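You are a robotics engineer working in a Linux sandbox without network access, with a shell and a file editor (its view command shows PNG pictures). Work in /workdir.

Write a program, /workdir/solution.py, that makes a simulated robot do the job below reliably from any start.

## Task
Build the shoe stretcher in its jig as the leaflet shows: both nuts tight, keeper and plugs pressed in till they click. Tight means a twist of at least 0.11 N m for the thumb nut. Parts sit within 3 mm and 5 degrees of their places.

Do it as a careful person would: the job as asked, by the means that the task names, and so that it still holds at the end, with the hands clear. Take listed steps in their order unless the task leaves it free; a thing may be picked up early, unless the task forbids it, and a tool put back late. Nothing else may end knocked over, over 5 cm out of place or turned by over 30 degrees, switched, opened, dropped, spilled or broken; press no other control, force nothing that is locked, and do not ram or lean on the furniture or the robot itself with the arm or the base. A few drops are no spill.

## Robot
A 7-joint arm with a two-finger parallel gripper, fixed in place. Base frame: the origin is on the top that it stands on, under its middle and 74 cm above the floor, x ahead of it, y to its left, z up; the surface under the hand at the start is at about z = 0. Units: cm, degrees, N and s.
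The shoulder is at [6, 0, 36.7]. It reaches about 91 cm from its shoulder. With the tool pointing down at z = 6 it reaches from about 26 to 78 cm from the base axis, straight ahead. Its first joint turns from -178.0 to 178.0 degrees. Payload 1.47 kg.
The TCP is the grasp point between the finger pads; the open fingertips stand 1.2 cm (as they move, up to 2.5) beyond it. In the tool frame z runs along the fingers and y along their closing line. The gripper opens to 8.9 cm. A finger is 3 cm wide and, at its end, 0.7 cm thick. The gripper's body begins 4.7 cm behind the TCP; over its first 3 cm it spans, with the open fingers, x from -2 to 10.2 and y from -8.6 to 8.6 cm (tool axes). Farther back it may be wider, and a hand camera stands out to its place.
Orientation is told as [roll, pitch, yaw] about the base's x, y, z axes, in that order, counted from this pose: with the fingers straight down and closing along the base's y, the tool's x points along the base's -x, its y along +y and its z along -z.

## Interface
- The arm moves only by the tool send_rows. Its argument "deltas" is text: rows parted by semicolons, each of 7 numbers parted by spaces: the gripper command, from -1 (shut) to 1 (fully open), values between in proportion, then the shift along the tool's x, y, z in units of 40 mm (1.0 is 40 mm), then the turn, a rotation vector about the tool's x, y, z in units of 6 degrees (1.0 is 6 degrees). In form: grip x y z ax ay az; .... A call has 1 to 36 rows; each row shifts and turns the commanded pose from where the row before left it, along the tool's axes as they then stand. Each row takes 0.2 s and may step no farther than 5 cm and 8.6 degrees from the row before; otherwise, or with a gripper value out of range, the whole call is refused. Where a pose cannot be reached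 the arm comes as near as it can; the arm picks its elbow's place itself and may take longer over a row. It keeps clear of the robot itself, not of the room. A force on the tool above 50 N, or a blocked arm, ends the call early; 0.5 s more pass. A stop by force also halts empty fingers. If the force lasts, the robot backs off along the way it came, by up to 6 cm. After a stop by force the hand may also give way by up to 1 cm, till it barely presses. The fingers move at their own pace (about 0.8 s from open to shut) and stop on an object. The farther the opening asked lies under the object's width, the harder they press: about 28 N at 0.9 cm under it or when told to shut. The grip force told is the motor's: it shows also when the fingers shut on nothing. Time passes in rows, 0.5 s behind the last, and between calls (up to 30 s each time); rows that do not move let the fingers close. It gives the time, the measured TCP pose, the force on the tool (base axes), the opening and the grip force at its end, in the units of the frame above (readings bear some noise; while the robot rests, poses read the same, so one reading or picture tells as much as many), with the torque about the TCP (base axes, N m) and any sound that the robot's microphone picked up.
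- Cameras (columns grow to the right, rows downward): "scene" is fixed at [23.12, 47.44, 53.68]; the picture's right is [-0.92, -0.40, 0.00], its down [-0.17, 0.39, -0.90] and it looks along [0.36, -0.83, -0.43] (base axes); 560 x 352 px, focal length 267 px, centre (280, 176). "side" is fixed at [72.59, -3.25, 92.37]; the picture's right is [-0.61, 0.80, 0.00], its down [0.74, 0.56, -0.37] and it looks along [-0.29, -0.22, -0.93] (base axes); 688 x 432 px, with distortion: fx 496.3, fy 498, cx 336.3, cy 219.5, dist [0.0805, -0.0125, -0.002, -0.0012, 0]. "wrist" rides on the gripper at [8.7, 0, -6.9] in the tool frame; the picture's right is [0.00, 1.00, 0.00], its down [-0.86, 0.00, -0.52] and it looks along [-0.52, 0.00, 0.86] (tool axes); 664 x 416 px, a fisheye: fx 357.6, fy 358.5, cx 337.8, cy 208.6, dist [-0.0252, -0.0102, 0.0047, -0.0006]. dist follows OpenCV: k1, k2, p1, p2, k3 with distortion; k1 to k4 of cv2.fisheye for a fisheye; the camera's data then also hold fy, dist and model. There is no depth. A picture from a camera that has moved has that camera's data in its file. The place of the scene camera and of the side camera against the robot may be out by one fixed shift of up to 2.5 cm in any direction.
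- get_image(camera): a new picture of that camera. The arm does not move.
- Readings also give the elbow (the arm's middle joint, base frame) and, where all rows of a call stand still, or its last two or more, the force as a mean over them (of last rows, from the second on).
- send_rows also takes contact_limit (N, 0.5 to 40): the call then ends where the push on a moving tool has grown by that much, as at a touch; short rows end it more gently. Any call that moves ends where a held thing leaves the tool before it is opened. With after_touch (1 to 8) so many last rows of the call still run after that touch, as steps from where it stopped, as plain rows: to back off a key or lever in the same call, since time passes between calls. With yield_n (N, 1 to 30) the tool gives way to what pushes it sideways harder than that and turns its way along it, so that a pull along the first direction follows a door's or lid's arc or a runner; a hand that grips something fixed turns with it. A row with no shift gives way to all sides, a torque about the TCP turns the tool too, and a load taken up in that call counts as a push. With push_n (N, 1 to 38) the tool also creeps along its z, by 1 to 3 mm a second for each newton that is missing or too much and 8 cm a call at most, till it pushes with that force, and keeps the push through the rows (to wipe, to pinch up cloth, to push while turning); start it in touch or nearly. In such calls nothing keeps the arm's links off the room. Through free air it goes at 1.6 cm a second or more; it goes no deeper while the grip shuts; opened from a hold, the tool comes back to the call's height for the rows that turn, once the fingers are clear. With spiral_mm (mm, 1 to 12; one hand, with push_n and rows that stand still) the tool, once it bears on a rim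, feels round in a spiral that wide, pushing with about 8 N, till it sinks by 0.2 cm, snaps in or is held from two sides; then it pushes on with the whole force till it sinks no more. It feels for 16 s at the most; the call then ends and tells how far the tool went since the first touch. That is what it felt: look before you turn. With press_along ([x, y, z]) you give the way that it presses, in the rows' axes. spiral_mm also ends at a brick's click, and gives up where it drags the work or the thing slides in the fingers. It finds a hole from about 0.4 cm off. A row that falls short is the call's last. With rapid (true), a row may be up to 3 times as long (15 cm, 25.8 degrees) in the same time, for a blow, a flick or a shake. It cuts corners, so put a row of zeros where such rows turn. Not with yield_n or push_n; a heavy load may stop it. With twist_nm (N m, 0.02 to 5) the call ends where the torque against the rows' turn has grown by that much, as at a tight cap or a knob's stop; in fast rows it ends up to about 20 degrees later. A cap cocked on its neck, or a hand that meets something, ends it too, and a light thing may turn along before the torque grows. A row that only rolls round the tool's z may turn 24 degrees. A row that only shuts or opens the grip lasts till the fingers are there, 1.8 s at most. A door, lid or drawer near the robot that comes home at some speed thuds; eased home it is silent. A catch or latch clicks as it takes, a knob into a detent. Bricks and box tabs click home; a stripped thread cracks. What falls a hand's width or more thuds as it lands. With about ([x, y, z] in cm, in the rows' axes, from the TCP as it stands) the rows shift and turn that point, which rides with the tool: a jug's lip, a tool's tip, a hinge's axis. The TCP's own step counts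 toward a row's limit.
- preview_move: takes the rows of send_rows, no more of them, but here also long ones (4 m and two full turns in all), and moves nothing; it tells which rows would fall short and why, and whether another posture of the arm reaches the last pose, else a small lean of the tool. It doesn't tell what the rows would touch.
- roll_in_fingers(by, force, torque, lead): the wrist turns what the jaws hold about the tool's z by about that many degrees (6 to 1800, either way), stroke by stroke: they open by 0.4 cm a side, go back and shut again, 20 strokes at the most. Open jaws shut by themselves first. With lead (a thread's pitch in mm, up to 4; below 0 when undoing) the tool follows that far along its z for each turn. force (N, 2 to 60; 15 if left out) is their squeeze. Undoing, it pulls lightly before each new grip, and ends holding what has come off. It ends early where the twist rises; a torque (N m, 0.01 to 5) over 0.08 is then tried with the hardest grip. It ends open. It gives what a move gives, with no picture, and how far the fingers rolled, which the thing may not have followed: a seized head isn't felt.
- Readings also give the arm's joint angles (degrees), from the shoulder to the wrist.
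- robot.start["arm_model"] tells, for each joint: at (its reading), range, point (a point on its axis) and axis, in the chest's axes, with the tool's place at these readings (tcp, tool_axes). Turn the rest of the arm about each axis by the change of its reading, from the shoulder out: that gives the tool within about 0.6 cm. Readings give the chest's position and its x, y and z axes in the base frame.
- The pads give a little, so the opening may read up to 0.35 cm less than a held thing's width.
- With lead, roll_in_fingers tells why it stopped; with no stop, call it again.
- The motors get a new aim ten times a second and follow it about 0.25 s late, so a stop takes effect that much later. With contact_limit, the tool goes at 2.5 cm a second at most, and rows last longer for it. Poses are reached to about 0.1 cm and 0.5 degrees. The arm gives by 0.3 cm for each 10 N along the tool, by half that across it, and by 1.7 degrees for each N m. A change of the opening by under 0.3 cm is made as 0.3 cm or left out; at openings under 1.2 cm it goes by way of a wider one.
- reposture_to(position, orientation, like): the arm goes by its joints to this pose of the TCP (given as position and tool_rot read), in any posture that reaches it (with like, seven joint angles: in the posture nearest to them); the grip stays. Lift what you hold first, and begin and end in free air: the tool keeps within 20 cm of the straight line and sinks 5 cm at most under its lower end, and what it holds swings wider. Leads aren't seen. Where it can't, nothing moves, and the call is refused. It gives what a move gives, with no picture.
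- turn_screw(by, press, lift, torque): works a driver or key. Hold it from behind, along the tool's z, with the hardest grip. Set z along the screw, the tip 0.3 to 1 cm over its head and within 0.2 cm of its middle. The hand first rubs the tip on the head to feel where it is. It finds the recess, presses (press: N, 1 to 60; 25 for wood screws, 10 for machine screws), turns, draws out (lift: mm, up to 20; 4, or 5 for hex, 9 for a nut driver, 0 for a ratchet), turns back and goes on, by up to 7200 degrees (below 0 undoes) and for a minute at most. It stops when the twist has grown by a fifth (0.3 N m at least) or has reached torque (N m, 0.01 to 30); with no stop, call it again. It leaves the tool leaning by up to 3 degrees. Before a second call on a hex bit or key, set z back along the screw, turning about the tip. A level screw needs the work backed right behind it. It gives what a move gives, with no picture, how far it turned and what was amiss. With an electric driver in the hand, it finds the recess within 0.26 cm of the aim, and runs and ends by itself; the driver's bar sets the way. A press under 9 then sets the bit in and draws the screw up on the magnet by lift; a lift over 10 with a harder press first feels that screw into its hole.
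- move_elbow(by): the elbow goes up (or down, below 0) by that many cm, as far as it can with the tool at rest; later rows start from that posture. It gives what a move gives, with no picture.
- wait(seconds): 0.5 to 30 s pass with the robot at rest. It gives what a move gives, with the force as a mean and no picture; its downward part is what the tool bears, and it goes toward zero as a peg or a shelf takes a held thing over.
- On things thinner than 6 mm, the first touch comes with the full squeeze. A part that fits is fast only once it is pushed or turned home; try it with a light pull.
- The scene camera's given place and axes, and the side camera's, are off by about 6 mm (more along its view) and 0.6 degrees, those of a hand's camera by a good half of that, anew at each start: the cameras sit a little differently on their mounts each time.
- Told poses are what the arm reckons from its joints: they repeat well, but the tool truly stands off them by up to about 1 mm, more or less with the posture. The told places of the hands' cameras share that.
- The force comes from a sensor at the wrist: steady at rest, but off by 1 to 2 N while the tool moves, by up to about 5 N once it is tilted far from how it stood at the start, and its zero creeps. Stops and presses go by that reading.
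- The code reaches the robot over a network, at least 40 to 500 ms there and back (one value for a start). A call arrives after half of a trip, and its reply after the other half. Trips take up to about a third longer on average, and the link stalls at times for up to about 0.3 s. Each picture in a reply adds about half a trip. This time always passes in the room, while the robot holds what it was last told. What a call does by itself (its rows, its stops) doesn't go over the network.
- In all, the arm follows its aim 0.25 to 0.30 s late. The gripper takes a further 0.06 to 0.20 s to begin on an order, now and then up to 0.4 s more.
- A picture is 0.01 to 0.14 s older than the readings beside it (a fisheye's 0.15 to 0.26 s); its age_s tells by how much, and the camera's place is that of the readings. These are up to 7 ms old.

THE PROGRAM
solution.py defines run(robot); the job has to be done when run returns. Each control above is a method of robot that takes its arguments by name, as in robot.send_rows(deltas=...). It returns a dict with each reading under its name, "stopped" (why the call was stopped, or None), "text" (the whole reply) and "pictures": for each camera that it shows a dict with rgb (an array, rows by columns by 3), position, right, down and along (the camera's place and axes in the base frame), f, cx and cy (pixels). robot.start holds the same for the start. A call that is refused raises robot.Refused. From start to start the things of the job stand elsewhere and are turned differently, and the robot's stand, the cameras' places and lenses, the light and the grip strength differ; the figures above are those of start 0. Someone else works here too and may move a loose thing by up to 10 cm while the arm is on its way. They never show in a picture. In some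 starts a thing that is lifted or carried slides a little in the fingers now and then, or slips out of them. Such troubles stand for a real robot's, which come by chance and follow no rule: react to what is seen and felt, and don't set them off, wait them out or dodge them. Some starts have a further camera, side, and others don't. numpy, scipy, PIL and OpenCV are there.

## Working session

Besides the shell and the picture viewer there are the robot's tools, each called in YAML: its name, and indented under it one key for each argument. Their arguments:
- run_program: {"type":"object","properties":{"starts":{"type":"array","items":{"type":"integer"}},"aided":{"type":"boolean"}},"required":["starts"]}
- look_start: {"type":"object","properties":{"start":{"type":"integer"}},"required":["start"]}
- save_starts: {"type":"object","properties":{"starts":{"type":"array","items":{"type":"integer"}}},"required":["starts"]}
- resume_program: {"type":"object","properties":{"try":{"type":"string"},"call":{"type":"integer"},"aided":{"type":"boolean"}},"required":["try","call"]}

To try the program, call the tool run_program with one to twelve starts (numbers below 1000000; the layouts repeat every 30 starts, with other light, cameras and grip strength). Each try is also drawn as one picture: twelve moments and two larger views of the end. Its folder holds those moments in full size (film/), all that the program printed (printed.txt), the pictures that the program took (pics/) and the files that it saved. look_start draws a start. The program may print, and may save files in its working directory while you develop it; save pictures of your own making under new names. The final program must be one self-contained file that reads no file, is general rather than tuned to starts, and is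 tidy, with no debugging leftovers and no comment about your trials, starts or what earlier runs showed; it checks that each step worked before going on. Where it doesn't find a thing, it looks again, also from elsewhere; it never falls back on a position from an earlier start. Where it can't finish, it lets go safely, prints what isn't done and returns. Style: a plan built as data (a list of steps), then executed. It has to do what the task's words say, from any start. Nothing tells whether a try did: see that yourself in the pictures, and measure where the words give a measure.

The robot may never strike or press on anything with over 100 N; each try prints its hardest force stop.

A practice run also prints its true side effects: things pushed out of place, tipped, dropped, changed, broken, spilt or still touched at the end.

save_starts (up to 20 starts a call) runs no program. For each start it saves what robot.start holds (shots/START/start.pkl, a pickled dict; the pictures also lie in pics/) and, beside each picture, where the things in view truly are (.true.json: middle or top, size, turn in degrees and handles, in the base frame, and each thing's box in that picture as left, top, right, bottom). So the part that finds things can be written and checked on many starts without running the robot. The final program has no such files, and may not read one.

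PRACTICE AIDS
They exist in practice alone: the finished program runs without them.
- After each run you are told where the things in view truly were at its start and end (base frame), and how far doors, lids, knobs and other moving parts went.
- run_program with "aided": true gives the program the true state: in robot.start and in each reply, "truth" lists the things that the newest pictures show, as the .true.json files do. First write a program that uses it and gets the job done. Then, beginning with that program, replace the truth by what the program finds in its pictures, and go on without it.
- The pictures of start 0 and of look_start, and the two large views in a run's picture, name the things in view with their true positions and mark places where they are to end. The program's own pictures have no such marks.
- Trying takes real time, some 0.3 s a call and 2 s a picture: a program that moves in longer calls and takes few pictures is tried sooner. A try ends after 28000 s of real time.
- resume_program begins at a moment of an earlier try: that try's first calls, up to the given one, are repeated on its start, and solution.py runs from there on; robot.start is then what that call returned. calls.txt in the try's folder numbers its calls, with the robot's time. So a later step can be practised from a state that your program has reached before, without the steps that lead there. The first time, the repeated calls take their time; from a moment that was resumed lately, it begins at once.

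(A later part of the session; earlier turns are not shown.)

run_program:
  starts: [45,50,51,53,54,55,56,57,58,59]
  aided: true

```text
start 45: the program ran to its end; ended at 1869 s after 830 calls; force stops 0; side effects: none; picture: runs/030_start45/film.png
truly, at the start (base frame, cm): toe half middle [6.3, 27.4, 2.2], turned 88.0 degrees; toe half middle [-1.4, 37.1, 2.2], turned 96.0 degrees; heel block middle [53.0, 17.4, 2.3], turned -95.0 degrees; spreader spindle middle [27.3, 36.5, 3.0], turned 0.0 degrees; toe link middle [44.0, 40.0, 1.9], turned 0.0 degrees; brass keeper middle [50.9, 42.3, 1.7], turned -49.0 degrees; thumb nut middle [45.6, 33.7, 1.3], turned 155.0 degrees; bunion plug middle [22.3, 31.9, 1.1], turned 167.0 degrees; bunion plug middle [36.1, 25.7, 2.2], turned 8.0 degrees; thumb nut middle [61.4, 42.6, 0.5], turned -93.0 degrees; bunion plug middle [13.7, 38.4, 1.8], turned 33.0 degrees; bunion plug middle [60.5, 30.7, 1.0], turned -167.0 degrees; parts board middle [35.3, 39.7, 1.3], turned 0.0 degrees; sanding sleeve middle [67.8, 27.5, 2.5], turned 0.0 degrees; brass spacer middle [66.0, 36.5, 0.7], turned 0.0 degrees
truly, at the end (base frame, cm): toe half middle [35.7, 21.8, 3.4], turned -1.0 degrees; toe half middle [35.7, 27.1, 3.4], turned 0.0 degrees; heel block middle [16.1, 24.5, 3.5], turned 1.0 degrees; spreader spindle middle [19.2, 24.5, 4.6], turned 0.0 degrees; toe link middle [41.2, 24.4, 4.2], turned 1.0 degrees; brass keeper middle [17.0, 24.5, 5.8], turned 1.0 degrees; thumb nut middle [41.2, 26.6, 4.9], turned 135.0 degrees; bunion plug middle [37.8, 21.8, 4.2], turned 136.0 degrees; bunion plug middle [37.8, 27.0, 4.1], turned 6.0 degrees; thumb nut middle [41.3, 22.2, 4.9], turned -110.0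 degrees; bunion plug middle [32.6, 26.6, 5.5], turned -2.0 degrees; bunion plug middle [32.7, 22.3, 5.6], turned -163.0 degrees; parts board middle [35.3, 39.7, 1.3], turned 0.0 degrees; sanding sleeve middle [67.8, 27.5, 2.5], turned 0.0 degrees; brass spacer middle [66.0, 36.5, 0.7], turned 0.0 degrees; leaflet middle [24.4, 58.9, 13.3], turned 3.0 degrees
The shoe stretcher is built.

start 50: the program ran to its end; ended at 1663 s after 607 calls; force stops 0; side effects: none; picture: runs/030_start50/film.png
truly, at the start (base frame, cm): toe half middle [28.6, 56.8, 2.2], turned 18.0 degrees; toe half middle [31.3, 65.6, 2.2], turned -4.0 degrees; heel block middle [6.4, 26.4, 2.3], turned -178.0 degrees; spreader spindle middle [29.1, 17.3, 2.5], turned 109.0 degrees; toe link middle [39.5, 19.5, 1.9], turned -90.0 degrees; brass keeper middle [46.2, 12.5, 1.1], turned -128.0 degrees; thumb nut middle [42.4, 25.6, 1.3], turned -156.0 degrees; bunion plug middle [44.5, 64.9, 1.0], turned 80.0 degrees; bunion plug middle [37.7, 71.0, 1.0], turned 32.0 degrees; thumb nut middle [41.6, 42.1, 1.3], turned -38.0 degrees; bunion plug middle [21.2, 32.8, 2.3], turned 30.0 degrees; bunion plug middle [44.1, 57.8, 1.0], turned -82.0 degrees; brass spacer middle [36.5, -1.0, 0.7], turned -90.0 degrees; knurled nut middle [43.0, -6.5, 0.7], turned -90.0 degrees; parts board middle [39.2, 28.2, 1.3], turned -90.0 degrees; sanding sleeve middle [27.5, -2.8, 2.5], turned -90.0 degrees
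truly, at the end (base frame, cm): toe half middle [21.8, 29.3, 3.4], turned -90.0 degrees; toe half middle [27.2, 29.2, 3.4], turned -90.0 degrees; heel block middle [24.4, 48.8, 3.5], turned -89.0 degrees; spreader spindle middle [24.5, 45.7, 4.6], turned -89.0 degrees; toe link middle [24.4, 23.7, 4.2], turned -92.0 degrees; brass keeper middle [24.4, 47.9, 5.8], turned -89.0 degrees; thumb nut middle [22.3, 23.7, 4.9], turned -162.0 degrees; bunion plug middle [26.7, 32.3, 5.5], turned 67.0 degrees; bunion plug middle [21.9, 27.1, 4.1], turned -101.0 degrees; thumb nut middle [26.6, 23.7, 4.9], turned -146.0 degrees; bunion plug middle [27.1, 27.1, 4.2], turned 93.0 degrees; bunion plug middle [22.3, 32.3, 5.5], turned -74.0 degrees; parts board middle [39.2, 28.2, 1.3], turned -90.0 degrees; sanding sleeve middle [27.5, -2.8, 2.5], turned -90.0 degrees; brass spacer middle [36.5, -1.0, 0.7], turned -90.0 degrees; leaflet middle [59.2, 41.9, 13.3], turned -91.0 degrees
The shoe stretcher is built.

start 51: the program ran to its end; ended at 1602 s after 513 calls; force stops 1, the hardest at 50 N; side effects: none; picture: runs/030_start51/film.png
truly, at the start (base frame, cm): toe half middle [14.8, 27.5, 2.2], turned 53.0 degrees; toe half middle [8.7, 31.1, 2.2], turned 42.0 degrees; heel block middle [42.8, -6.1, 2.3], turned 125.0 degrees; spreader spindle middle [33.8, 18.5, 3.0], turned -48.0 degrees; toe link middle [47.7, 8.5, 1.9], turned -48.0 degrees; brass keeper middle [36.2, -12.6, 0.9], turned 130.0 degrees; thumb nut middle [43.7, 3.9, 1.3], turned -4.0 degrees; bunion plug middle [31.2, 8.3, 2.2], turned 175.0 degrees; bunion plug middle [29.9, 32.3, 1.8], turned 114.0 degrees; thumb nut middle [30.0, -9.1, 0.5], turned 124.0 degrees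; bunion plug middle [9.8, 39.6, 1.0], turned 14.0 degrees; bunion plug middle [29.9, 1.6, 2.2], turned 142.0 degrees; sanding sleeve middle [56.8, -17.9, 2.5], turned -45.0 degrees; rubber drum middle [61.5, -25.5, 2.5], turned -45.0 degrees; brass spacer middle [61.9, -10.3, 0.7], turned -45.0 degrees; knurled nut middle [66.1, -15.9, 0.7], turned -45.0 degrees
truly, at the end (base frame, cm): toe half middle [30.1, 0.7, 3.4], turned -45.0 degrees; toe half middle [33.9, 4.6, 3.4], turned -45.0 degrees; heel block middle [18.1, 16.5, 3.5], turned -45.0 degrees; spreader spindle middle [20.3, 14.3, 4.6], turned -45.0 degrees; toe link middle [36.0, -1.2, 4.2], turned -43.0 degrees; brass keeper middle [18.8, 15.9, 5.8], turned 135.0 degrees; thumb nut middle [34.4, -2.8, 4.9], turned -33.0 degrees; bunion plug middle [31.8, -0.7, 4.2], turned 168.0 degrees; bunion plug middle [28.3, 3.2, 5.5], turned 5.0 degrees; thumb nut middle [37.5, 0.3, 4.9], turned -166.0 degrees; bunion plug middle [31.3, 6.4, 5.5], turned -63.0 degrees; bunion plug middle [35.3, 3.0, 4.2], turned 152.0 degrees; parts board middle [41.6, 14.8, 1.3], turned -48.0 degrees; sanding sleeve middle [56.8, -17.9, 2.5], turned -45.0 degrees; brass spacer middle [61.9, -10.3, 0.7], turned -45.0 degrees; leaflet middle [53.5, 31.5, 13.3], turned -45.0 degrees
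The shoe stretcher is built.

start 53: the program ran to its end; ended at 2310 s after 876 calls; force stops 0; side effects: none; picture: runs/030_start53/film.png
truly, at the start (base frame, cm): toe half middle [12.4, 35.3, 2.2], turned 76.0 degrees; toe half middle [0.9, 27.1, 2.2], turned 105.0 degrees; heel block middle [54.2, 12.8, 2.3], turned 7.0 degrees; spreader spindle middle [42.1, 16.4, 2.1], turned 113.0 degrees; toe link middle [49.0, 40.0, 1.9], turned 0.0 degrees; brass keeper middle [43.2, 44.5, 1.7], turned -132.0 degrees; thumb nut middle [60.4, 50.0, 0.5], turned -24.0 degrees; bunion plug middle [47.0, 31.8, 1.0], turned -98.0 degrees; bunion plug middle [9.2, 47.5, 1.0], turned 123.0 degrees; thumb nut middle [67.6, 44.6, 0.5], turned -34.0 degrees; bunion plug middle [28.1, 42.3, 1.8], turned 130.0 degrees; bunion plug middle [3.9, 44.0, 1.0], turned 56.0 degrees; parts board middle [40.3, 39.7, 1.3], turned 0.0 degrees
truly, at the end (base frame, cm): toe half middle [40.7, 21.8, 3.4], turned 0.0 degrees; toe half middle [40.7, 27.2, 3.4], turned 0.0 degrees; heel block middle [21.2, 24.5, 3.5], turned 0.0 degrees; spreader spindle middle [24.2, 24.5, 4.6], turned 0.0 degrees; toe link middle [46.3, 24.5, 4.2], turned 0.0 degrees; brass keeper middle [22.1, 24.6, 5.8], turned 0.0 degrees; thumb nut middle [46.2, 26.7, 4.9], turned -53.0 degrees; bunion plug middle [42.9, 21.8, 5.0], turned 4.0 degrees; bunion plug middle [37.6, 26.7, 5.6], turned 75.0 degrees; thumb nut middle [46.2, 22.2, 4.9], turned -65.0 degrees; bunion plug middle [42.8, 27.1, 4.1], turned -140.0 degrees; bunion plug middle [37.6, 22.3, 5.5], turned -15.0 degrees; parts board middle [40.3, 39.7, 1.3], turned 0.0 degrees; sanding sleeve middle [72.8, 27.5, 2.5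], turned 0.0 degrees; brass spacer middle [71.0, 36.5, 0.7], turned 0.0 degrees; leaflet middle [33.0, 59.4, 13.3], turned 0.0 degrees
Stopped: a part slipped out of the fingers. Not done: right front plug.

start 54: the program ran to its end; ended at 1716 s after 541 calls; force stops 0; side effects: none; picture: runs/030_start54/film.png
truly, at the start (base frame, cm): toe half middle [7.9, 33.3, 2.2], turned 92.0 degrees; toe half middle [-4.0, 27.2, 2.2], turned 102.0 degrees; heel block middle [54.2, 15.3, 2.3], turned -81.0 degrees; spreader spindle middle [40.2, 16.0, 2.1], turned 110.0 degrees; toe link middle [44.0, 40.0, 1.9], turned 0.0 degrees; brass keeper middle [60.3, 43.8, 0.9], turned 127.0 degrees; thumb nut middle [57.4, 21.2, 0.5], turned 24.0 degrees; bunion plug middle [10.2, 46.2, 1.0], turned -64.0 degrees; bunion plug middle [21.9, 44.5, 2.1], turned 0.0 degrees; thumb nut middle [20.2, 38.4, 1.3], turned -101.0 degrees; bunion plug middle [41.5, 45.8, 1.8], turned 135.0 degrees; bunion plug middle [34.9, 31.6, 0.9], turned 152.0 degrees
truly, at the end (base frame, cm): toe half middle [35.7, 21.8, 3.4], turned 0.0 degrees; toe half middle [35.7, 27.1, 3.4], turned 0.0 degrees; heel block middle [16.2, 24.4, 3.5], turned 1.0 degrees; spreader spindle middle [19.2, 24.4, 4.6], turned 0.0 degrees; toe link middle [41.3, 24.5, 4.2], turned 0.0 degrees; brass keeper middle [17.1, 24.4, 5.8], turned -179.0 degrees; thumb nut middle [41.3, 22.3, 4.9], turned 29.0 degrees; bunion plug middle [32.7, 26.6, 5.5], turned -110.0 degrees; bunion plug middle [37.9, 27.0, 4.1], turned -26.0 degrees; thumb nut middle [41.3, 26.6, 4.9], turned -141.0 degrees; bunion plug middle [32.7, 22.2, 5.6], turned 127.0 degrees; bunion plug middle [37.8, 21.8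, 4.1], turned 73.0 degrees; parts board middle [35.3, 39.7, 1.3], turned 0.0 degrees; sanding sleeve middle [67.8, 27.5, 2.5], turned 0.0 degrees; brass spacer middle [66.0, 36.5, 0.7], turned 0.0 degrees; leaflet middle [33.7, 60.0, 13.3], turned 0.0 degrees
The shoe stretcher is built.

start 55: the program ran to its end; ended at 1472 s after 494 calls; force stops 0; side effects: none; picture: runs/030_start55/film.png
truly, at the start (base frame, cm): toe half middle [12.4, 28.5, 2.2], turned 104.0 degrees; toe half middle [0.1, 28.5, 2.2], turned 103.0 degrees; heel block middle [61.8, 8.8, 2.3], turned -4.0 degrees; spreader spindle middle [42.4, 19.3, 3.2], turned -153.0 degrees; toe link middle [49.5, 37.7, 1.9], turned -2.0 degrees; brass keeper middle [59.3, 41.7, 1.7], turned -64.0 degrees; thumb nut middle [62.5, 24.7, 0.5], turned 95.0 degrees; bunion plug middle [8.5, 43.4, 1.0], turned -22.0 degrees; bunion plug middle [47.4, 31.7, 1.8], turned 135.0 degrees; thumb nut middle [59.2, 17.3, 0.5], turned -64.0 degrees; bunion plug middle [57.0, 36.4, 1.8], turned 9.0 degrees; bunion plug middle [65.7, 32.8, 1.0], turned -168.0 degrees
truly, at the end (base frame, cm): toe half middle [40.7, 21.7, 3.4], turned 0.0 degrees; toe half middle [40.7, 27.1, 3.4], turned 0.0 degrees; heel block middle [21.1, 24.5, 3.5], turned 1.0 degrees; spreader spindle middle [24.2, 24.5, 4.6], turned 0.0 degrees; toe link middle [46.3, 24.5, 4.2], turned 0.0 degrees; brass keeper middle [22.0, 24.5, 5.8], turned 0.0 degrees; thumb nut middle [46.3, 26.6, 4.9], turned 101.0 degrees; bunion plug middle [37.6, 22.2, 5.6], turned -79.0 degrees; bunion plug middle [42.9, 27.0, 4.1], turned 101.0 degrees; thumb nut middle [46.2, 22.2, 4.9], turned -60.0 degrees; bunion plug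 middle [42.8, 21.8, 4.1], turned -172.0 degrees; bunion plug middle [37.7, 26.6, 5.5], turned -152.0 degrees; parts board middle [40.7, 37.7, 1.3], turned -2.0 degrees; sanding sleeve middle [72.8, 27.5, 2.5], turned 0.0 degrees; brass spacer middle [71.0, 36.5, 0.7], turned 0.0 degrees; leaflet middle [31.6, 57.8, 13.3], turned 4.0 degrees
The shoe stretcher is built.

start 56: the program ran to its end; ended at 2485 s after 1091 calls; force stops 2, the hardest at 56 N; side effects: none; picture: runs/030_start56/film.png
truly, at the start (base frame, cm): toe half middle [66.6, 14.9, 2.2], turned -53.0 degrees; toe half middle [61.5, 31.7, 2.2], turned -37.0 degrees; heel block middle [22.0, -11.2, 2.3], turned 109.0 degrees; spreader spindle middle [33.4, 9.7, 2.1], turned -56.0 degrees; toe link middle [43.1, -13.4, 1.9], turned -135.0 degrees; brass keeper middle [35.7, -27.2, 0.9], turned -66.0 degrees; thumb nut middle [29.0, -24.5, 0.5], turned 169.0 degrees; bunion plug middle [76.6, 14.2, 1.0], turned 106.0 degrees; bunion plug middle [61.3, -8.0, 1.0], turned 106.0 degrees; thumb nut middle [48.2, 3.7, 0.5], turned 103.0 degrees; bunion plug middle [38.5, -9.2, 1.8], turned -115.0 degrees; bunion plug middle [30.1, -5.2, 1.0], turned 23.0 degrees; parts board middle [49.1, -7.1, 1.3], turned -135.0 degrees; sanding sleeve middle [17.5, -21.4, 2.5], turned -135.0 degrees
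truly, at the end (base frame, cm): toe half middle [36.1, 5.2, 3.4], turned -135.0 degrees; toe half middle [39.8, 1.4, 3.4], turned -135.0 degrees; heel block middle [51.8, 17.2, 3.5], turned -133.0 degrees; spreader spindle middle [49.6, 15.0, 4.6], turned -135.0 degrees; toe link middle [34.1, -0.6, 4.2], turned -134.0 degrees; brass keeper middle [51.2, 16.6, 5.8], turned 47.0 degrees; thumb nut middle [35.6, -2.2, 4.9], turned -152.0 degrees; bunion plug middle [41.6, 3.9, 5.6], turned 94.0 degrees; bunion plug middle [38.3, 0.0, 4.2], turned -143.0 degrees; thumb nut middle [32.5, 0.9, 4.9], turned 101.0 degrees; bunion plug middle [38.6, 7.0, 5.5], turned -79.0 degrees; bunion plug middle [34.6, 3.6, 4.1], turned -152.0 degrees; parts board middle [49.1, -7.1, 1.3], turned -135.0 degrees; sanding sleeve middle [17.5, -21.4, 2.5], turned -135.0 degrees; brass spacer middle [25.1, -26.5, 0.7], turned -135.0 degrees; leaflet middle [68.4, -16.2, 13.3], turned -134.0 degrees
The shoe stretcher is built.

start 57: the program ran to its end; ended at 1226 s after 440 calls; force stops 0; side effects: none; picture: runs/030_start57/film.png
truly, at the start (base frame, cm): toe half middle [68.4, 34.8, 2.2], turned -41.0 degrees; toe half middle [71.7, 45.6, 2.2], turned -62.0 degrees; heel block middle [29.9, -2.1, 2.3], turned 138.0 degrees; spreader spindle middle [59.5, 15.0, 3.0], turned -135.0 degrees; toe link middle [50.2, 0.7, 1.9], turned -135.0 degrees; brass keeper middle [25.0, 7.3, 0.9], turned -36.0 degrees; thumb nut middle [31.3, 16.5, 0.5], turned -50.0 degrees; bunion plug middle [78.6, 23.5, 0.8], turned -24.0 degrees; bunion plug middle [69.0, 13.1, 2.1], turned -135.0 degrees; thumb nut middle [62.2, 2.5, 0.9], turned 78.0 degrees; bunion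 plug middle [72.3, 21.5, 1.8], turned 50.0 degrees; bunion plug middle [55.4, 1.7, 1.8], turned -69.0 degrees; leaflet middle [69.4, -8.5, 13.3], turned -135.0 degrees; parts board middle [56.2, 7.1, 1.3], turned -135.0 degrees; brass spacer middle [32.2, -12.4, 0.7], turned -135.0 degrees; sanding sleeve middle [24.5, -7.3, 2.5], turned -135.0 degrees
truly, at the end (base frame, cm): toe half middle [43.1, 19.4, 3.4], turned -135.0 degrees; toe half middle [46.9, 15.6, 3.4], turned -135.0 degrees; heel block middle [58.9, 31.4, 3.5], turned -134.0 degrees; spreader spindle middle [56.6, 29.2, 4.6], turned -135.0 degrees; toe link middle [41.1, 13.6, 4.2], turned -136.0 degrees; brass keeper middle [58.2, 30.7, 5.8], turned -134.0 degrees; thumb nut middle [42.6, 12.0, 4.9], turned -108.0 degrees; bunion plug middle [45.3, 14.2, 4.1], turned 143.0 degrees; bunion plug middle [48.7, 18.1, 5.5], turned -127.0 degrees; thumb nut middle [39.5, 15.1, 4.9], turned 17.0 degrees; bunion plug middle [45.6, 21.2, 5.5], turned 64.0 degrees; bunion plug middle [41.6, 17.8, 4.2], turned -41.0 degrees; parts board middle [56.2, 7.1, 1.3], turned -135.0 degrees; sanding sleeve middle [24.5, -7.3, 2.5], turned -135.0 degrees; brass spacer middle [32.2, -12.4, 0.7], turned -135.0 degrees; leaflet middle [69.4, -8.5, 13.3], turned -135.0 degrees
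The shoe stretcher is built.

start 58: the program ran to its end; ended at 2110 s after 732 calls; force stops 6, the hardest at 108 N; side effects: none; picture: runs/030_start58/film.png
truly, at the start (base frame, cm): toe half middle [57.3, 28.0, 2.2], turned -35.0 degrees; toe half middle [77.1, 22.3, 2.2], turned -19.0 degrees; heel block middle [19.3, -3.3, 2.3], turned 59.0 degrees; spreader spindle middle [42.4, 7.0, 3.2], turned 150.0 degrees; toe link middle [43.1, -13.4, 1.9], turned -135.0 degrees; brass keeper middle [29.1, -17.3, 0.9], turned 173.0 degrees; thumb nut middle [37.4, -32.8, 0.5], turned 154.0 degrees; bunion plug middle [61.7, -6.4, 1.0], turned 74.0 degrees; bunion plug middle [25.8, -10.1, 1.0], turned -45.0 degrees; thumb nut middle [31.5, -21.8, 0.8], turned 140.0 degrees; bunion plug middle [59.5, 6.0, 1.8], turned -37.0 degrees; bunion plug middle [68.2, 10.8, 1.0], turned 19.0 degrees; leaflet middle [65.6, -17.8, 13.3], turned -134.0 degrees; parts board middle [49.1, -7.1, 1.3], turned -135.0 degrees; brass spacer middle [25.1, -26.5, 0.7], turned -135.0 degrees; knurled nut middle [25.8, -35.0, 0.7], turned -135.0 degrees
truly, at the end (base frame, cm): toe half middle [36.2, 5.3, 3.4], turned -135.0 degrees; toe half middle [40.0, 1.5, 3.4], turned -135.0 degrees; heel block middle [51.9, 17.2, 3.5], turned -134.0 degrees; spreader spindle middle [49.7, 15.1, 4.6], turned -135.0 degrees; toe link middle [34.3, -0.6, 4.2], turned -135.0 degrees; brass keeper middle [51.2, 16.6, 5.8], turned -134.0 degrees; thumb nut middle [32.6, 1.0, 4.9], turned -168.0 degrees; bunion plug middle [59.2, -34.2, 0.8], turned 139.0 degrees; bunion plug middle [38.4, 0.0, 4.1], turned -75.0 degrees; thumb nut middle [35.7, -2.1, 4.9], turned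 -171.0 degrees; bunion plug middle [38.7, 7.1, 5.6], turned -25.0 degrees; bunion plug middle [41.8, 4.0, 5.5], turned 168.0 degrees
Stopped: the hand has met something on its way. Not done: right front plug.

start 59: the program ran to its end; ended at 1710 s after 649 calls; force stops 0; side effects: none; picture: runs/030_start59/film.png
truly, at the start (base frame, cm): toe half middle [67.5, 32.8, 2.2], turned -43.0 degrees; toe half middle [82.4, 35.1, 2.2], turned -63.0 degrees; heel block middle [30.5, 7.4, 2.3], turned 29.0 degrees; spreader spindle middle [45.5, 17.9, 3.2], turned -57.0 degrees; toe link middle [50.2, 0.7, 1.9], turned -135.0 degrees; brass keeper middle [44.8, -4.0, 1.7], turned -136.0 degrees; thumb nut middle [45.5, 32.3, 0.5], turned -123.0 degrees; bunion plug middle [77.1, 21.8, 1.0], turned -28.0 degrees; bunion plug middle [57.6, 3.6, 1.8], turned -94.0 degrees; thumb nut middle [52.6, -17.2, 0.5], turned -30.0 degrees; bunion plug middle [38.7, -11.7, 1.0], turned -102.0 degrees; bunion plug middle [39.3, 6.8, 1.0], turned -126.0 degrees; parts board middle [56.2, 7.1, 1.3], turned -135.0 degrees; sanding sleeve middle [24.5, -7.3, 2.5], turned -135.0 degrees; brass spacer middle [32.2, -12.4, 0.7], turned -135.0 degrees; rubber drum middle [17.0, -12.0, 2.5], turned -135.0 degrees
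truly, at the end (base frame, cm): toe half middle [43.1, 19.3, 3.4], turned -135.0 degrees; toe half middle [47.0, 15.6, 3.4], turned -135.0 degrees; heel block middle [64.3, 19.3, 3.8], turned -73.0 degrees; spreader spindle middle [31.4, 33.9, 1.5], turned -30.0 degrees; toe link middle [50.2, 0.7, 1.9], turned -135.0 degrees; brass keeper middle [44.8, -4.0, 1.7], turned -136.0 degrees; thumb nut middle [45.5, 32.3, 0.5], turned -123.0 degrees; bunion plug middle [77.1, 21.8, 1.0], turned -28.0 degrees; bunion plug middle [57.6, 3.6, 1.8], turned -94.0 degrees; thumb nut middle [52.6, -17.2, 0.5], turned -30.0 degrees; bunion plug middle [38.7, -11.7, 1.0], turned -102.0 degrees; bunion plug middle [39.3, 6.8, 1.0], turned -126.0 degrees; parts board middle [56.2, 7.1, 1.3], turned -135.0 degrees; leaflet middle [74.1, -2.3, 13.3], turned -134.0 degrees
Stopped: no heel block to be found. Not done: heel block, spindle, keeper, toe link, left nut, right nut, left instep plug, right instep plug, left front plug, right front plug.
```

```bash
cd /workdir/dev; ./sm 030_start53 030_start58 030_start59
```

```text
== 030_start53
Ltoe#17: ASIDE(spindle t11) T0.15 l10/10 HAND[0.16, 0.08, 0.25] t0 T0.39 SP[0.01, 0.04, -0.08] | chk [-0.12, 0.05, -0.03] a0.77
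Rtoe#60: l15/15 T0.08 | chk [0.04, 0.1, 0.02] a0.84
heel block#82: l10/10 T-0.04 | chk [-0.01, 0.02, -0.01] a1.00
spindle#108: l0/0 HAND[-0.01, 0.04, 0.2] t4 T0.39 SP[0.06, -0.1, -0.49] | chk [0.09, 0.02, 0.02] a0.62
keeper#134: l10/10 T0.69>0.57 @[0.03, -0.05] 0N noclick -0.01 PRESS T0.25 25N* | chk [-0.02, -0.0, -0.12] a0.93
toe link#173: l0/0 T0.02 | chk [-0.0, -0.03, 0.13] a0.65
Lnut#206: l5/5 T0.44 r720 r720 r720 r1! r1! | chk [-0.04, 0.03, -0.02] a0.62
Rnut#244: l15/15 HAND[-0.21, -0.04, -0.39] t0 T0.75>0.73 T0.73>0.72 T0.66>0.31 r720 r720 r720 r11! r1! | chk [-0.02, -0.1, -0.09] a0.73
LinstepP#332: l0/0 T0.89>0.61 @[-0.02, 0.07] 8N* | chk [0.05, 0.01, 0.02] a0.92
RinstepP#370: l0/0 T0.86>0.63 @[0.04, 0.01] 18N* | chk [0.06, 0.06, -0.06] a0.89
LfrontP#408: l5/5 T0.83>0.57 @[-0.02, 0.06] 9N* | chk [-0.08, 0.01, -0.03] a0.89
RfrontP#445: gone(plug) ASIDE(plug t180) T0.03 ASIDE(plug t171) T0.30 l68/25 T0.77>0.58 @[0.08, 0.05] 28N noclick 0.11 PRESS T0.98 38N noclick 0.45 !!the right front plug is not home | chk [-0.85, -0.66, 0.35] a0.82
RfrontP#566: ASIDE(plug t115) T0.12 ASIDE(plug t180) T0.02 ASIDE(plug t93) T0.72 gone(plug) ASIDE(plug t180) T-0.08 l68/25 !!a part slipped out of the fingers 
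RfrontP#685: gone(plug) gone(plug) gone(plug) ASIDE(plug t0) NUDGE !!no way to take the plug 
RfrontP#739: gone(plug) ASIDE(plug t117) NUDGE gone(plug) gone(plug) gone(plug) gone(plug) ASIDE(plug t180) NUDGE ASIDE(plug t0) NUDGE gone(plug) gone(plug) ASIDE(plug t93) NUDGE !!no way to take the plug 
RfrontP#812: gone(plug) NUDGE ASIDE(plug t171) NUDGE ASIDE(plug t93) NUDGE gone(plug) NUDGE ASIDE(plug t0) NUDGE !!no way to take the plug 
RfrontP#843: ASIDE(plug t121) NUDGE !!no way to take the plug 
RfrontP#852: l35/35 HAND[0.15, -0.01, -0.37] t158 !!a part slipped out of the fingers 
end calls 876 views 209 clock 2310 cpu 161
== 030_start58
Ltoe#19: ASIDE(spindle t0) T-0.12 l15/15 T-0.08 | chk [0.07, 0.07, 0.01] a0.82
Rtoe#63: l20/20 T-0.01 | chk [0.02, 0.01, 0.01] a0.85
heel block#87: l25/25 T0.38 SP[-0.14, 0.22, 0.04] | chk [-0.03, 0.23, -0.04] a0.99
spindle#112: l0/1 T-0.02 | chk [0.06, -0.06, -0.08] a0.62
keeper#136: l10/10 T0.33 1N noclick -0.05 PRESS T0.37 26N* | chk [-0.08, -0.03, -0.1] a0.95
toe link#173: l5/5 T0.52 | chk [-0.01, -0.03, -0.05] a0.53
Lnut#196: l52/35 HAND[-0.04, 0.1, -0.2] t173 T0.93>0.90 T0.94>0.91 T0.50 r720 r720 r720 r1! r2! | chk [0.03, 0.01, -0.08] a0.73
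Rnut#249: l5/5 HAND[0.02, 0.06, -0.18] t0 T0.30 r720 r720 r720 r2! r2! | chk [-0.01, 0.02, -0.11] a0.75
LinstepP#288: ASIDE(plug t171) T0.38 ASIDE(plug t93) T-0.02 l35/15 T0.64>0.54 @[0.04, 0.03] 30N noclick 0.07 PRESS T0.79 20N* | chk [-0.01, 0.0, -0.15] a0.97
RinstepP#373: l5/5 HAND[0.22, 0.06, -0.08] t0 T0.73>0.55 @[-0.01, -0.02] 16N* | chk [-0.06, -0.02, -0.02] a0.99
LfrontP#407: ASIDE(plug t171) T0.03 ASIDE(plug t171) T0.44 ASIDE(plug t180) T0.00 ASIDE(plug t93) T0.73 gone(plug) ASIDE(plug t171) T0.40 ASIDE(plug t93) T-0.06 l35/15 T0.73>0.56 @[-0.01, -0.03] 19N noclick -0.02 PRESS T0.70 27N* | chk [0.05, 0.03, -0.18] a0.99
RfrontP#585: gone(plug) gone(plug) gone(plug) !!no plug to be found 
RfrontP#682: gone(plug) gone(plug) gone(plug) gone(plug) FORCE67#712 !!the hand has met something on its way 
RfrontP#714: FORCE108#715 !!the hand has met something on its way 
RfrontP#717: FORCE68#718 !!the hand has met something on its way 
RfrontP#720: FORCE58#721 !!the hand has met something on its way 
RfrontP#723: FORCE70#724 !!the hand has met something on its way 
RfrontP#726: FORCE75#727 !!the hand has met something on its way 
end calls 732 views 154 clock 2110 cpu 156
== 030_start59
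Ltoe#15: ASIDE(spindle t1) T-0.05 ASIDE(half t0) T0.00 l5/5 T-0.07 | chk [0.06, 0.21, -0.15] a0.74
Rtoe#81: l5/5 T0.19 | chk [-0.1, -0.17, -0.16] a0.81
heel block#104: l5/5 !!a part slipped out of the fingers 
heel block#132: gone(block) gone(block) gone(block) !!no heel block to be found 
heel block#212: gone(block) gone(block) !!no heel block to be found 
heel block#283: gone(link) gone(plug) gone(plug) gone(block) gone(block) gone(block) gone(block) !!no heel block to be found 
heel block#389: gone(block) gone(block) !!no heel block to be found 
heel block#467: gone(link) gone(block) gone(block) gone(block) gone(block) gone(block) !!no heel block to be found 
heel block#570: gone(block) gone(block) !!no heel block to be found 
end calls 649 views 237 clock 1710 cpu 215
```

```bash
cd /workdir/dev; wc -l src/*.py; cat src/50_hand.py
```

```text
   112 src/00_head.py
    65 src/10_arm.py
   174 src/20_view.py
    97 src/30_jig.py
   168 src/35_shapes.py
   163 src/40_space.py
   444 src/45_find.py
   227 src/50_hand.py
   154 src/55_bench.py
   218 src/60_grasp.py
   140 src/70_eye.py
   466 src/80_build.py
  2428 total
# ---------------------------------------------------------------- moving the hand

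GIVE = 0.03  # cm for each N along the tool


class Hand:
    """Moves the hand by rows and keeps track of where it is."""

    def __init__(self, robot):
        self.robot, self.chain = robot, Chain(robot.start)
        self.lens = Lens()
        self.asked, self.load, self.gripped, self.clicked = FULL_OPENING, np.zeros((0, 3)), 0.0, False
        self.bumps = []
        self.note(robot.start)
        self.aim, self.unloaded = self.pose, self.force

    def note(self, reply):
        self.reply = reply
        self.pose = pose(reply['position'], Rotation.from_euler('xyz', reply['tool_rot'], degrees=True).as_matrix() @ DOWN)
        self.joints, self.opening = rad(reply['joint angles']), reply['width']
        self.force = np.array(reply['ft_force'], float)
        self.clicked |= any(sound in str(reply.get('heard')) for sound in ('snap', 'click'))
        if self.gripped and (self.opening < 0.4 * self.gripped or 'left the tool' in (reply['stopped'] or '')):
            self.load, self.gripped, self.aim = np.zeros((0, 3)), 0.0, self.pose
            raise Trouble('a part slipped out of the fingers')
        return reply

    def still(self):
        return [2 * self.asked / FULL_OPENING - 1, 0, 0, 0, 0, 0, 0]

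    def rows(self, poses, step=4.0, swing=rad(8)):
        rows, last = [], self.aim
        for goal in poses:
            far, angle = gap(last, goal)
            count = max(1, math.ceil(far / step), math.ceil(angle / swing))
            for T in between(last, goal, np.arange(1, count + 1) / count):
                move = inv(last) @ T
                rows.append([self.still()[0], *move[:3, 3] / 4, *turn_of(move[:3, :3]) / rad(6)])
                last = T
        return rows

    def send(self, rows, **options):
        text = '; '.join(' '.join('%.5f' % v for v in row) for row in rows)
        return self.note(self.robot.send_rows(deltas=text, **options))

    def follow(self, poses, step=4.0, swing=rad(8), **options):
        """Goes through the poses in straight lines; tells whether it came to the last one unhindered."""
        rows = self.rows(poses, step, swing)
        for first in range(0, len(rows), 36):
            if self.send(rows[first:first + 36], **options)['stopped']:
                self.aim = self.pose
                return False
        far, angle = gap(self.pose, poses[-1])
        arrived = far < 0.3 and angle < rad(1.5)
        self.aim = between(poses[-1], self.pose, [0.3])[0] if arrived else self.pose
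        return arrived

    def rise(self, height, step=2.0):
        return self.follow([shifted(self.aim, Z * height)], step)

    def touch(self, goal, force=3.0, step=0.25):
        """Creeps toward a pose till it meets something; tells whether it did."""
        self.unloaded, self.clicked = self.force, False
        self.follow([goal], step, contact_limit=force)
        return bool(self.reply['stopped'])

    def feel_round(self):
        """From a touch on a rim, feels for the hole."""
        self.send([self.still()] * 15, push_n=8, spiral_mm=3.5, press_along=[float(v) for v in -self.pose[2, :3]])
        self.aim = self.pose

    def bear_down(self, most, floor):
        """From a touch, pushes straight down in stages till a click, a force or a height; then eases off.

        Gives the force and the position that it came to.
        The arm gives sideways under load, so each stage also takes back the drift and the side force of the last.
        """
        start, back, load = self.pose, np.zeros(2), self.force - self.unloaded
        self.aim = aim = shifted(self.aim, -Z * GIVE * max(load[2], 0))
        for stage in range(14):
            if self.clicked or load[2] > most - 2 or self.pose[2, 3] < floor or stage and self.reply['stopped']:
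                break
            more = min(most - load[2], 5.0 if stage < 2 else 8.0)
            back = back - 0.8 * ((self.pose - start)[:2, 3] - 0.6 * GIVE * load[:2])
            back, aim = back * (1 + more / max(load[2], 8.0)), shifted(aim, -Z * GIVE * more)
            rows, self.aim = self.rows([shifted(aim, np.r_[back, 0])], 0.1), shifted(aim, np.r_[back, 0])
            self.send(rows + [self.still()] * 2)
            load = self.force - self.unloaded
        if self.reply['stopped']:
            self.aim = self.pose
        reached = self.pose[:3, 3]
        self.follow([pose(reached - np.r_[0.3 * (reached[:2] - start[:2, 3]), -0.03], start[:3, :3])], 0.4)
        return load[2], reached

    def roll(self, degrees, torque, lead):
        """Turns what stands between the open jaws; gives how far the fingers rolled and whether the torque was reached."""
        reply = self.note(self.robot.roll_in_fingers(by=degrees, torque=torque, lead=lead))
        self.aim, self.asked = self.pose, self.opening
        return abs(reply.get('fingers rolled', 0)), 'torque' in (reply['stopped'] or '')

    def unwind(self):
        """Rolls the wrist well back into its range."""
        self.follow([self.aim @ flat(0, 0, 0, np.clip(self.joints[6], -1.5, 1.5) - self.joints[6])], swing=rad(20))

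    def set_opening(self, opening):
        self.asked = float(np.clip(opening, 0, FULL_OPENING))
        self.load, self.gripped = np.zeros((0, 3)), 0.0
        self.send([self.still()])

    def look(self):
        picture = self.robot.get_image(camera='wrist')['pictures']['wrist']
        return View(picture, self.pose, self.opening, self.lens)

    def hull(self, poses, q, opening):
        """For each pose and posture: points on the fingers, the load, the hand's body and the arm."""
        return np.concatenate([apply(poses, np.r_[finger_points(opening)[::3], self.load, body_points(opening)]),
                               link_points(self.chain.forward(q)[1]) - Z], 1)

    def rooms(self, poses, q, heights, opening):
        points = self.hull(poses, q, opening)
        return points[..., 2] - heights.at(points, True)

    def clearance(self, poses, q, heights, opening):
        return self.rooms(poses, q, heights, opening).min(1)

    def exits(self, T, q, heights):
        """Free ways up from a pose, straight or toward the middle of the arm's range, each as (poses, last posture)."""
        out = T[:2, 3] - self.chain.shoulder[:2]
        radius = np.linalg.norm(out)
        slide = np.r_[unit(out) * (max(38 - radius, 8) if radius < 52 else min(66 - radius, -8)), 0]
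        shifts = [(slide, slide + Z * lift) for lift in (4, 13, 28)]
        if not under_plate(apply(T, self.load)):
            shifts += [(0 * Z, Z * lift) for lift in (0, 4, 8, 13, 20, 28, 36)]
            shifts += [(Z * first, Z * lift + slide) for first, lift in ((0, 4), (2, 6), (4, 8), (8, 13), (4, 20), (8, 30))]
        ways = [[T, shifted(T, first), shifted(T, last)] for first, last in shifts]
        fine = np.concatenate([between(a, b, np.linspace(0.2, 1, 5)) for way in ways for a, b in zip(way, way[1:])])
        postures, free = self.chain.solve(fine, q, 16)
        at_first = self.rooms(T[None], q[None], heights, self.opening)
        rooms = self.rooms(fine, postures, heights, self.opening)
        free &= (rooms > np.minimum(at_first - 0.01, 0.8)).all(1) | (np.linalg.norm((fine - T)[:, :2, 3], axis=1) < 0.01)
        return [(way[1:], last) for way, last, ok in zip(ways, postures[9::10], free.reshape(-1, 10).all(1)) if ok]

    def route(self, goal, q_goal, heights):
        """Poses that lead up, over whatever is in the way, and down to the goal; None if there are none."""
        q_now = self.chain.solve(self.aim[None], self.joints * (1, 1, 0, 1, 1, 1, 1))[0][0]
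        starts = self.exits(self.aim, q_now, heights) or [([self.aim], q_now)]
        ends = self.exits(goal, q_goal, heights)
        pairs = sorted(((a, b) for a in starts for b in ends),
                       key=lambda p: gap(self.aim, p[0][0][-1])[0] + gap(goal, p[1][0][-1])[0] + max(p[0][0][-1][2, 3], p[1][0][-1][2, 3]))
        for (up, qa), (down, qb) in pairs:
            q = np.r_[[qa], joint_line(qa, qb, rad(7))]
            over = self.chain.forward(q)[0]
            if (self.clearance(over, q, heights, self.opening).min() > 2.0
                    and all(np.linalg.norm(over[:, :3, 3] - bump, axis=1).min() > 6 for bump in self.bumps)):
                way = [self.aim] + up + list(over[1:-1]) + down[::-1] + [goal]
                return [b for a, b in zip(way, way[1:]) if max(gap(a, b)) > 1e-3]
        return None

    def detour(self, goal, q_goal, heights):
        """Poses of a way to the goal that is found by trying postures at random; None if none is found.

        A point of the robot that is close to something at either end may stay as close while it is near that end.
        """
        chain = self.chain
        poses = np.array([self.aim, goal])
        ends = chain.solve(poses, np.array([self.joints, q_goal]))[0]
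        at_ends = self.hull(poses, ends, self.opening)

        def free(q):
            poses = chain.forward(q)[0]
            points, ok = self.hull(poses, q, self.opening), poses[:, 2, 2] < 0
            for wide, need in ((True, 2.0), (False, 0.5)):
                for end in at_ends:
                    need = np.where(np.linalg.norm(points - end, axis=2) < 6, np.minimum(need, end[:, 2] - heights.at(end, wide) - 0.1), need)
                ok &= (points[..., 2] - heights.at(points, wide) > need).all(1)
            return ok & [all(np.linalg.norm(T[:3, 3] - bump) > 6 for bump in self.bumps) for T in poses]

        way = joint_way(ends, free)
        return way if way is None else list(chain.forward(way)[0]) + [goal]

    def travel(self, goal, q_goal, heights, opening=None):
        """Goes to a pose through free air; an empty hand may be given an opening on the way."""
        self.straighten(heights, rad(45 if self.gripped else 28))
        if opening is not None and abs(opening - self.asked) > 0.05:
            self.set_opening(opening)
        for _ in range(3):
            way = self.route(goal, q_goal, heights)
            if way is None:
                way = self.detour(goal, q_goal, heights)
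            if way is None:
                raise Trouble('no free way for the hand')
            way = [self.aim] + way
            if len(way) == 1 or self.follow(way[1:], 3.0, rad(6)):
                return
            if self.reply['stopped']:
                self.bumps.append(self.pose[:3, 3])
                passed = np.argmin([sum(gap(self.pose, a)) + sum(gap(self.pose, b)) - sum(gap(a, b)) for a, b in zip(way, way[1:])])
                self.follow(way[passed::-1], 2.0, rad(6))
                raise Trouble('the hand has met something on its way')
            self.rise(5.0)
            self.unwind()
            self.straighten(heights, 0.0)
        raise Trouble('the hand does not come to its place')

    def straighten(self, heights, astray):
        """Takes an arm that has gone astray by this angle out into free air, and there back to the elbow-up posture."""
        q, reached = (answer[0] for answer in self.chain.solve(self.aim[None]))
        if not reached:
            q = self.chain.solve(self.aim[None], self.joints * (1, 1, 0, 1, 1, 1, 1))[0][0]
        if abs(q - self.joints).max() < astray:
            return
        for way, last in sorted(self.exits(self.aim, q, heights), key=lambda out: gap(self.aim, out[0][-1])[0]):
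            if last[1] > rad(-8) and self.clearance(way[-1][None], last[None], heights, self.opening)[0] > 7 and self.follow(way):
                with suppress(self.robot.Refused):
                    self.note(self.robot.reposture_to(position=self.reply['position'], orientation=self.reply['tool_rot'],
                                                      like=[float(a) for a in np.degrees(last)]))
                    self.aim = self.pose
                return

    def camera_poses(self, target, distance, slants, headings):
        """Tool poses from which the camera looks at the target, for each slant from the vertical and each heading."""
        slant, heading = (v.ravel() for v in np.meshgrid(slants, headings))
        axes = hand_axes(heading, rad(31.1) - slant)
        eye = target - distance * axes @ CAMERA_MOUNT[:3, 2]
        return pose(eye - axes @ CAMERA_MOUNT[:3, 3], axes)
```

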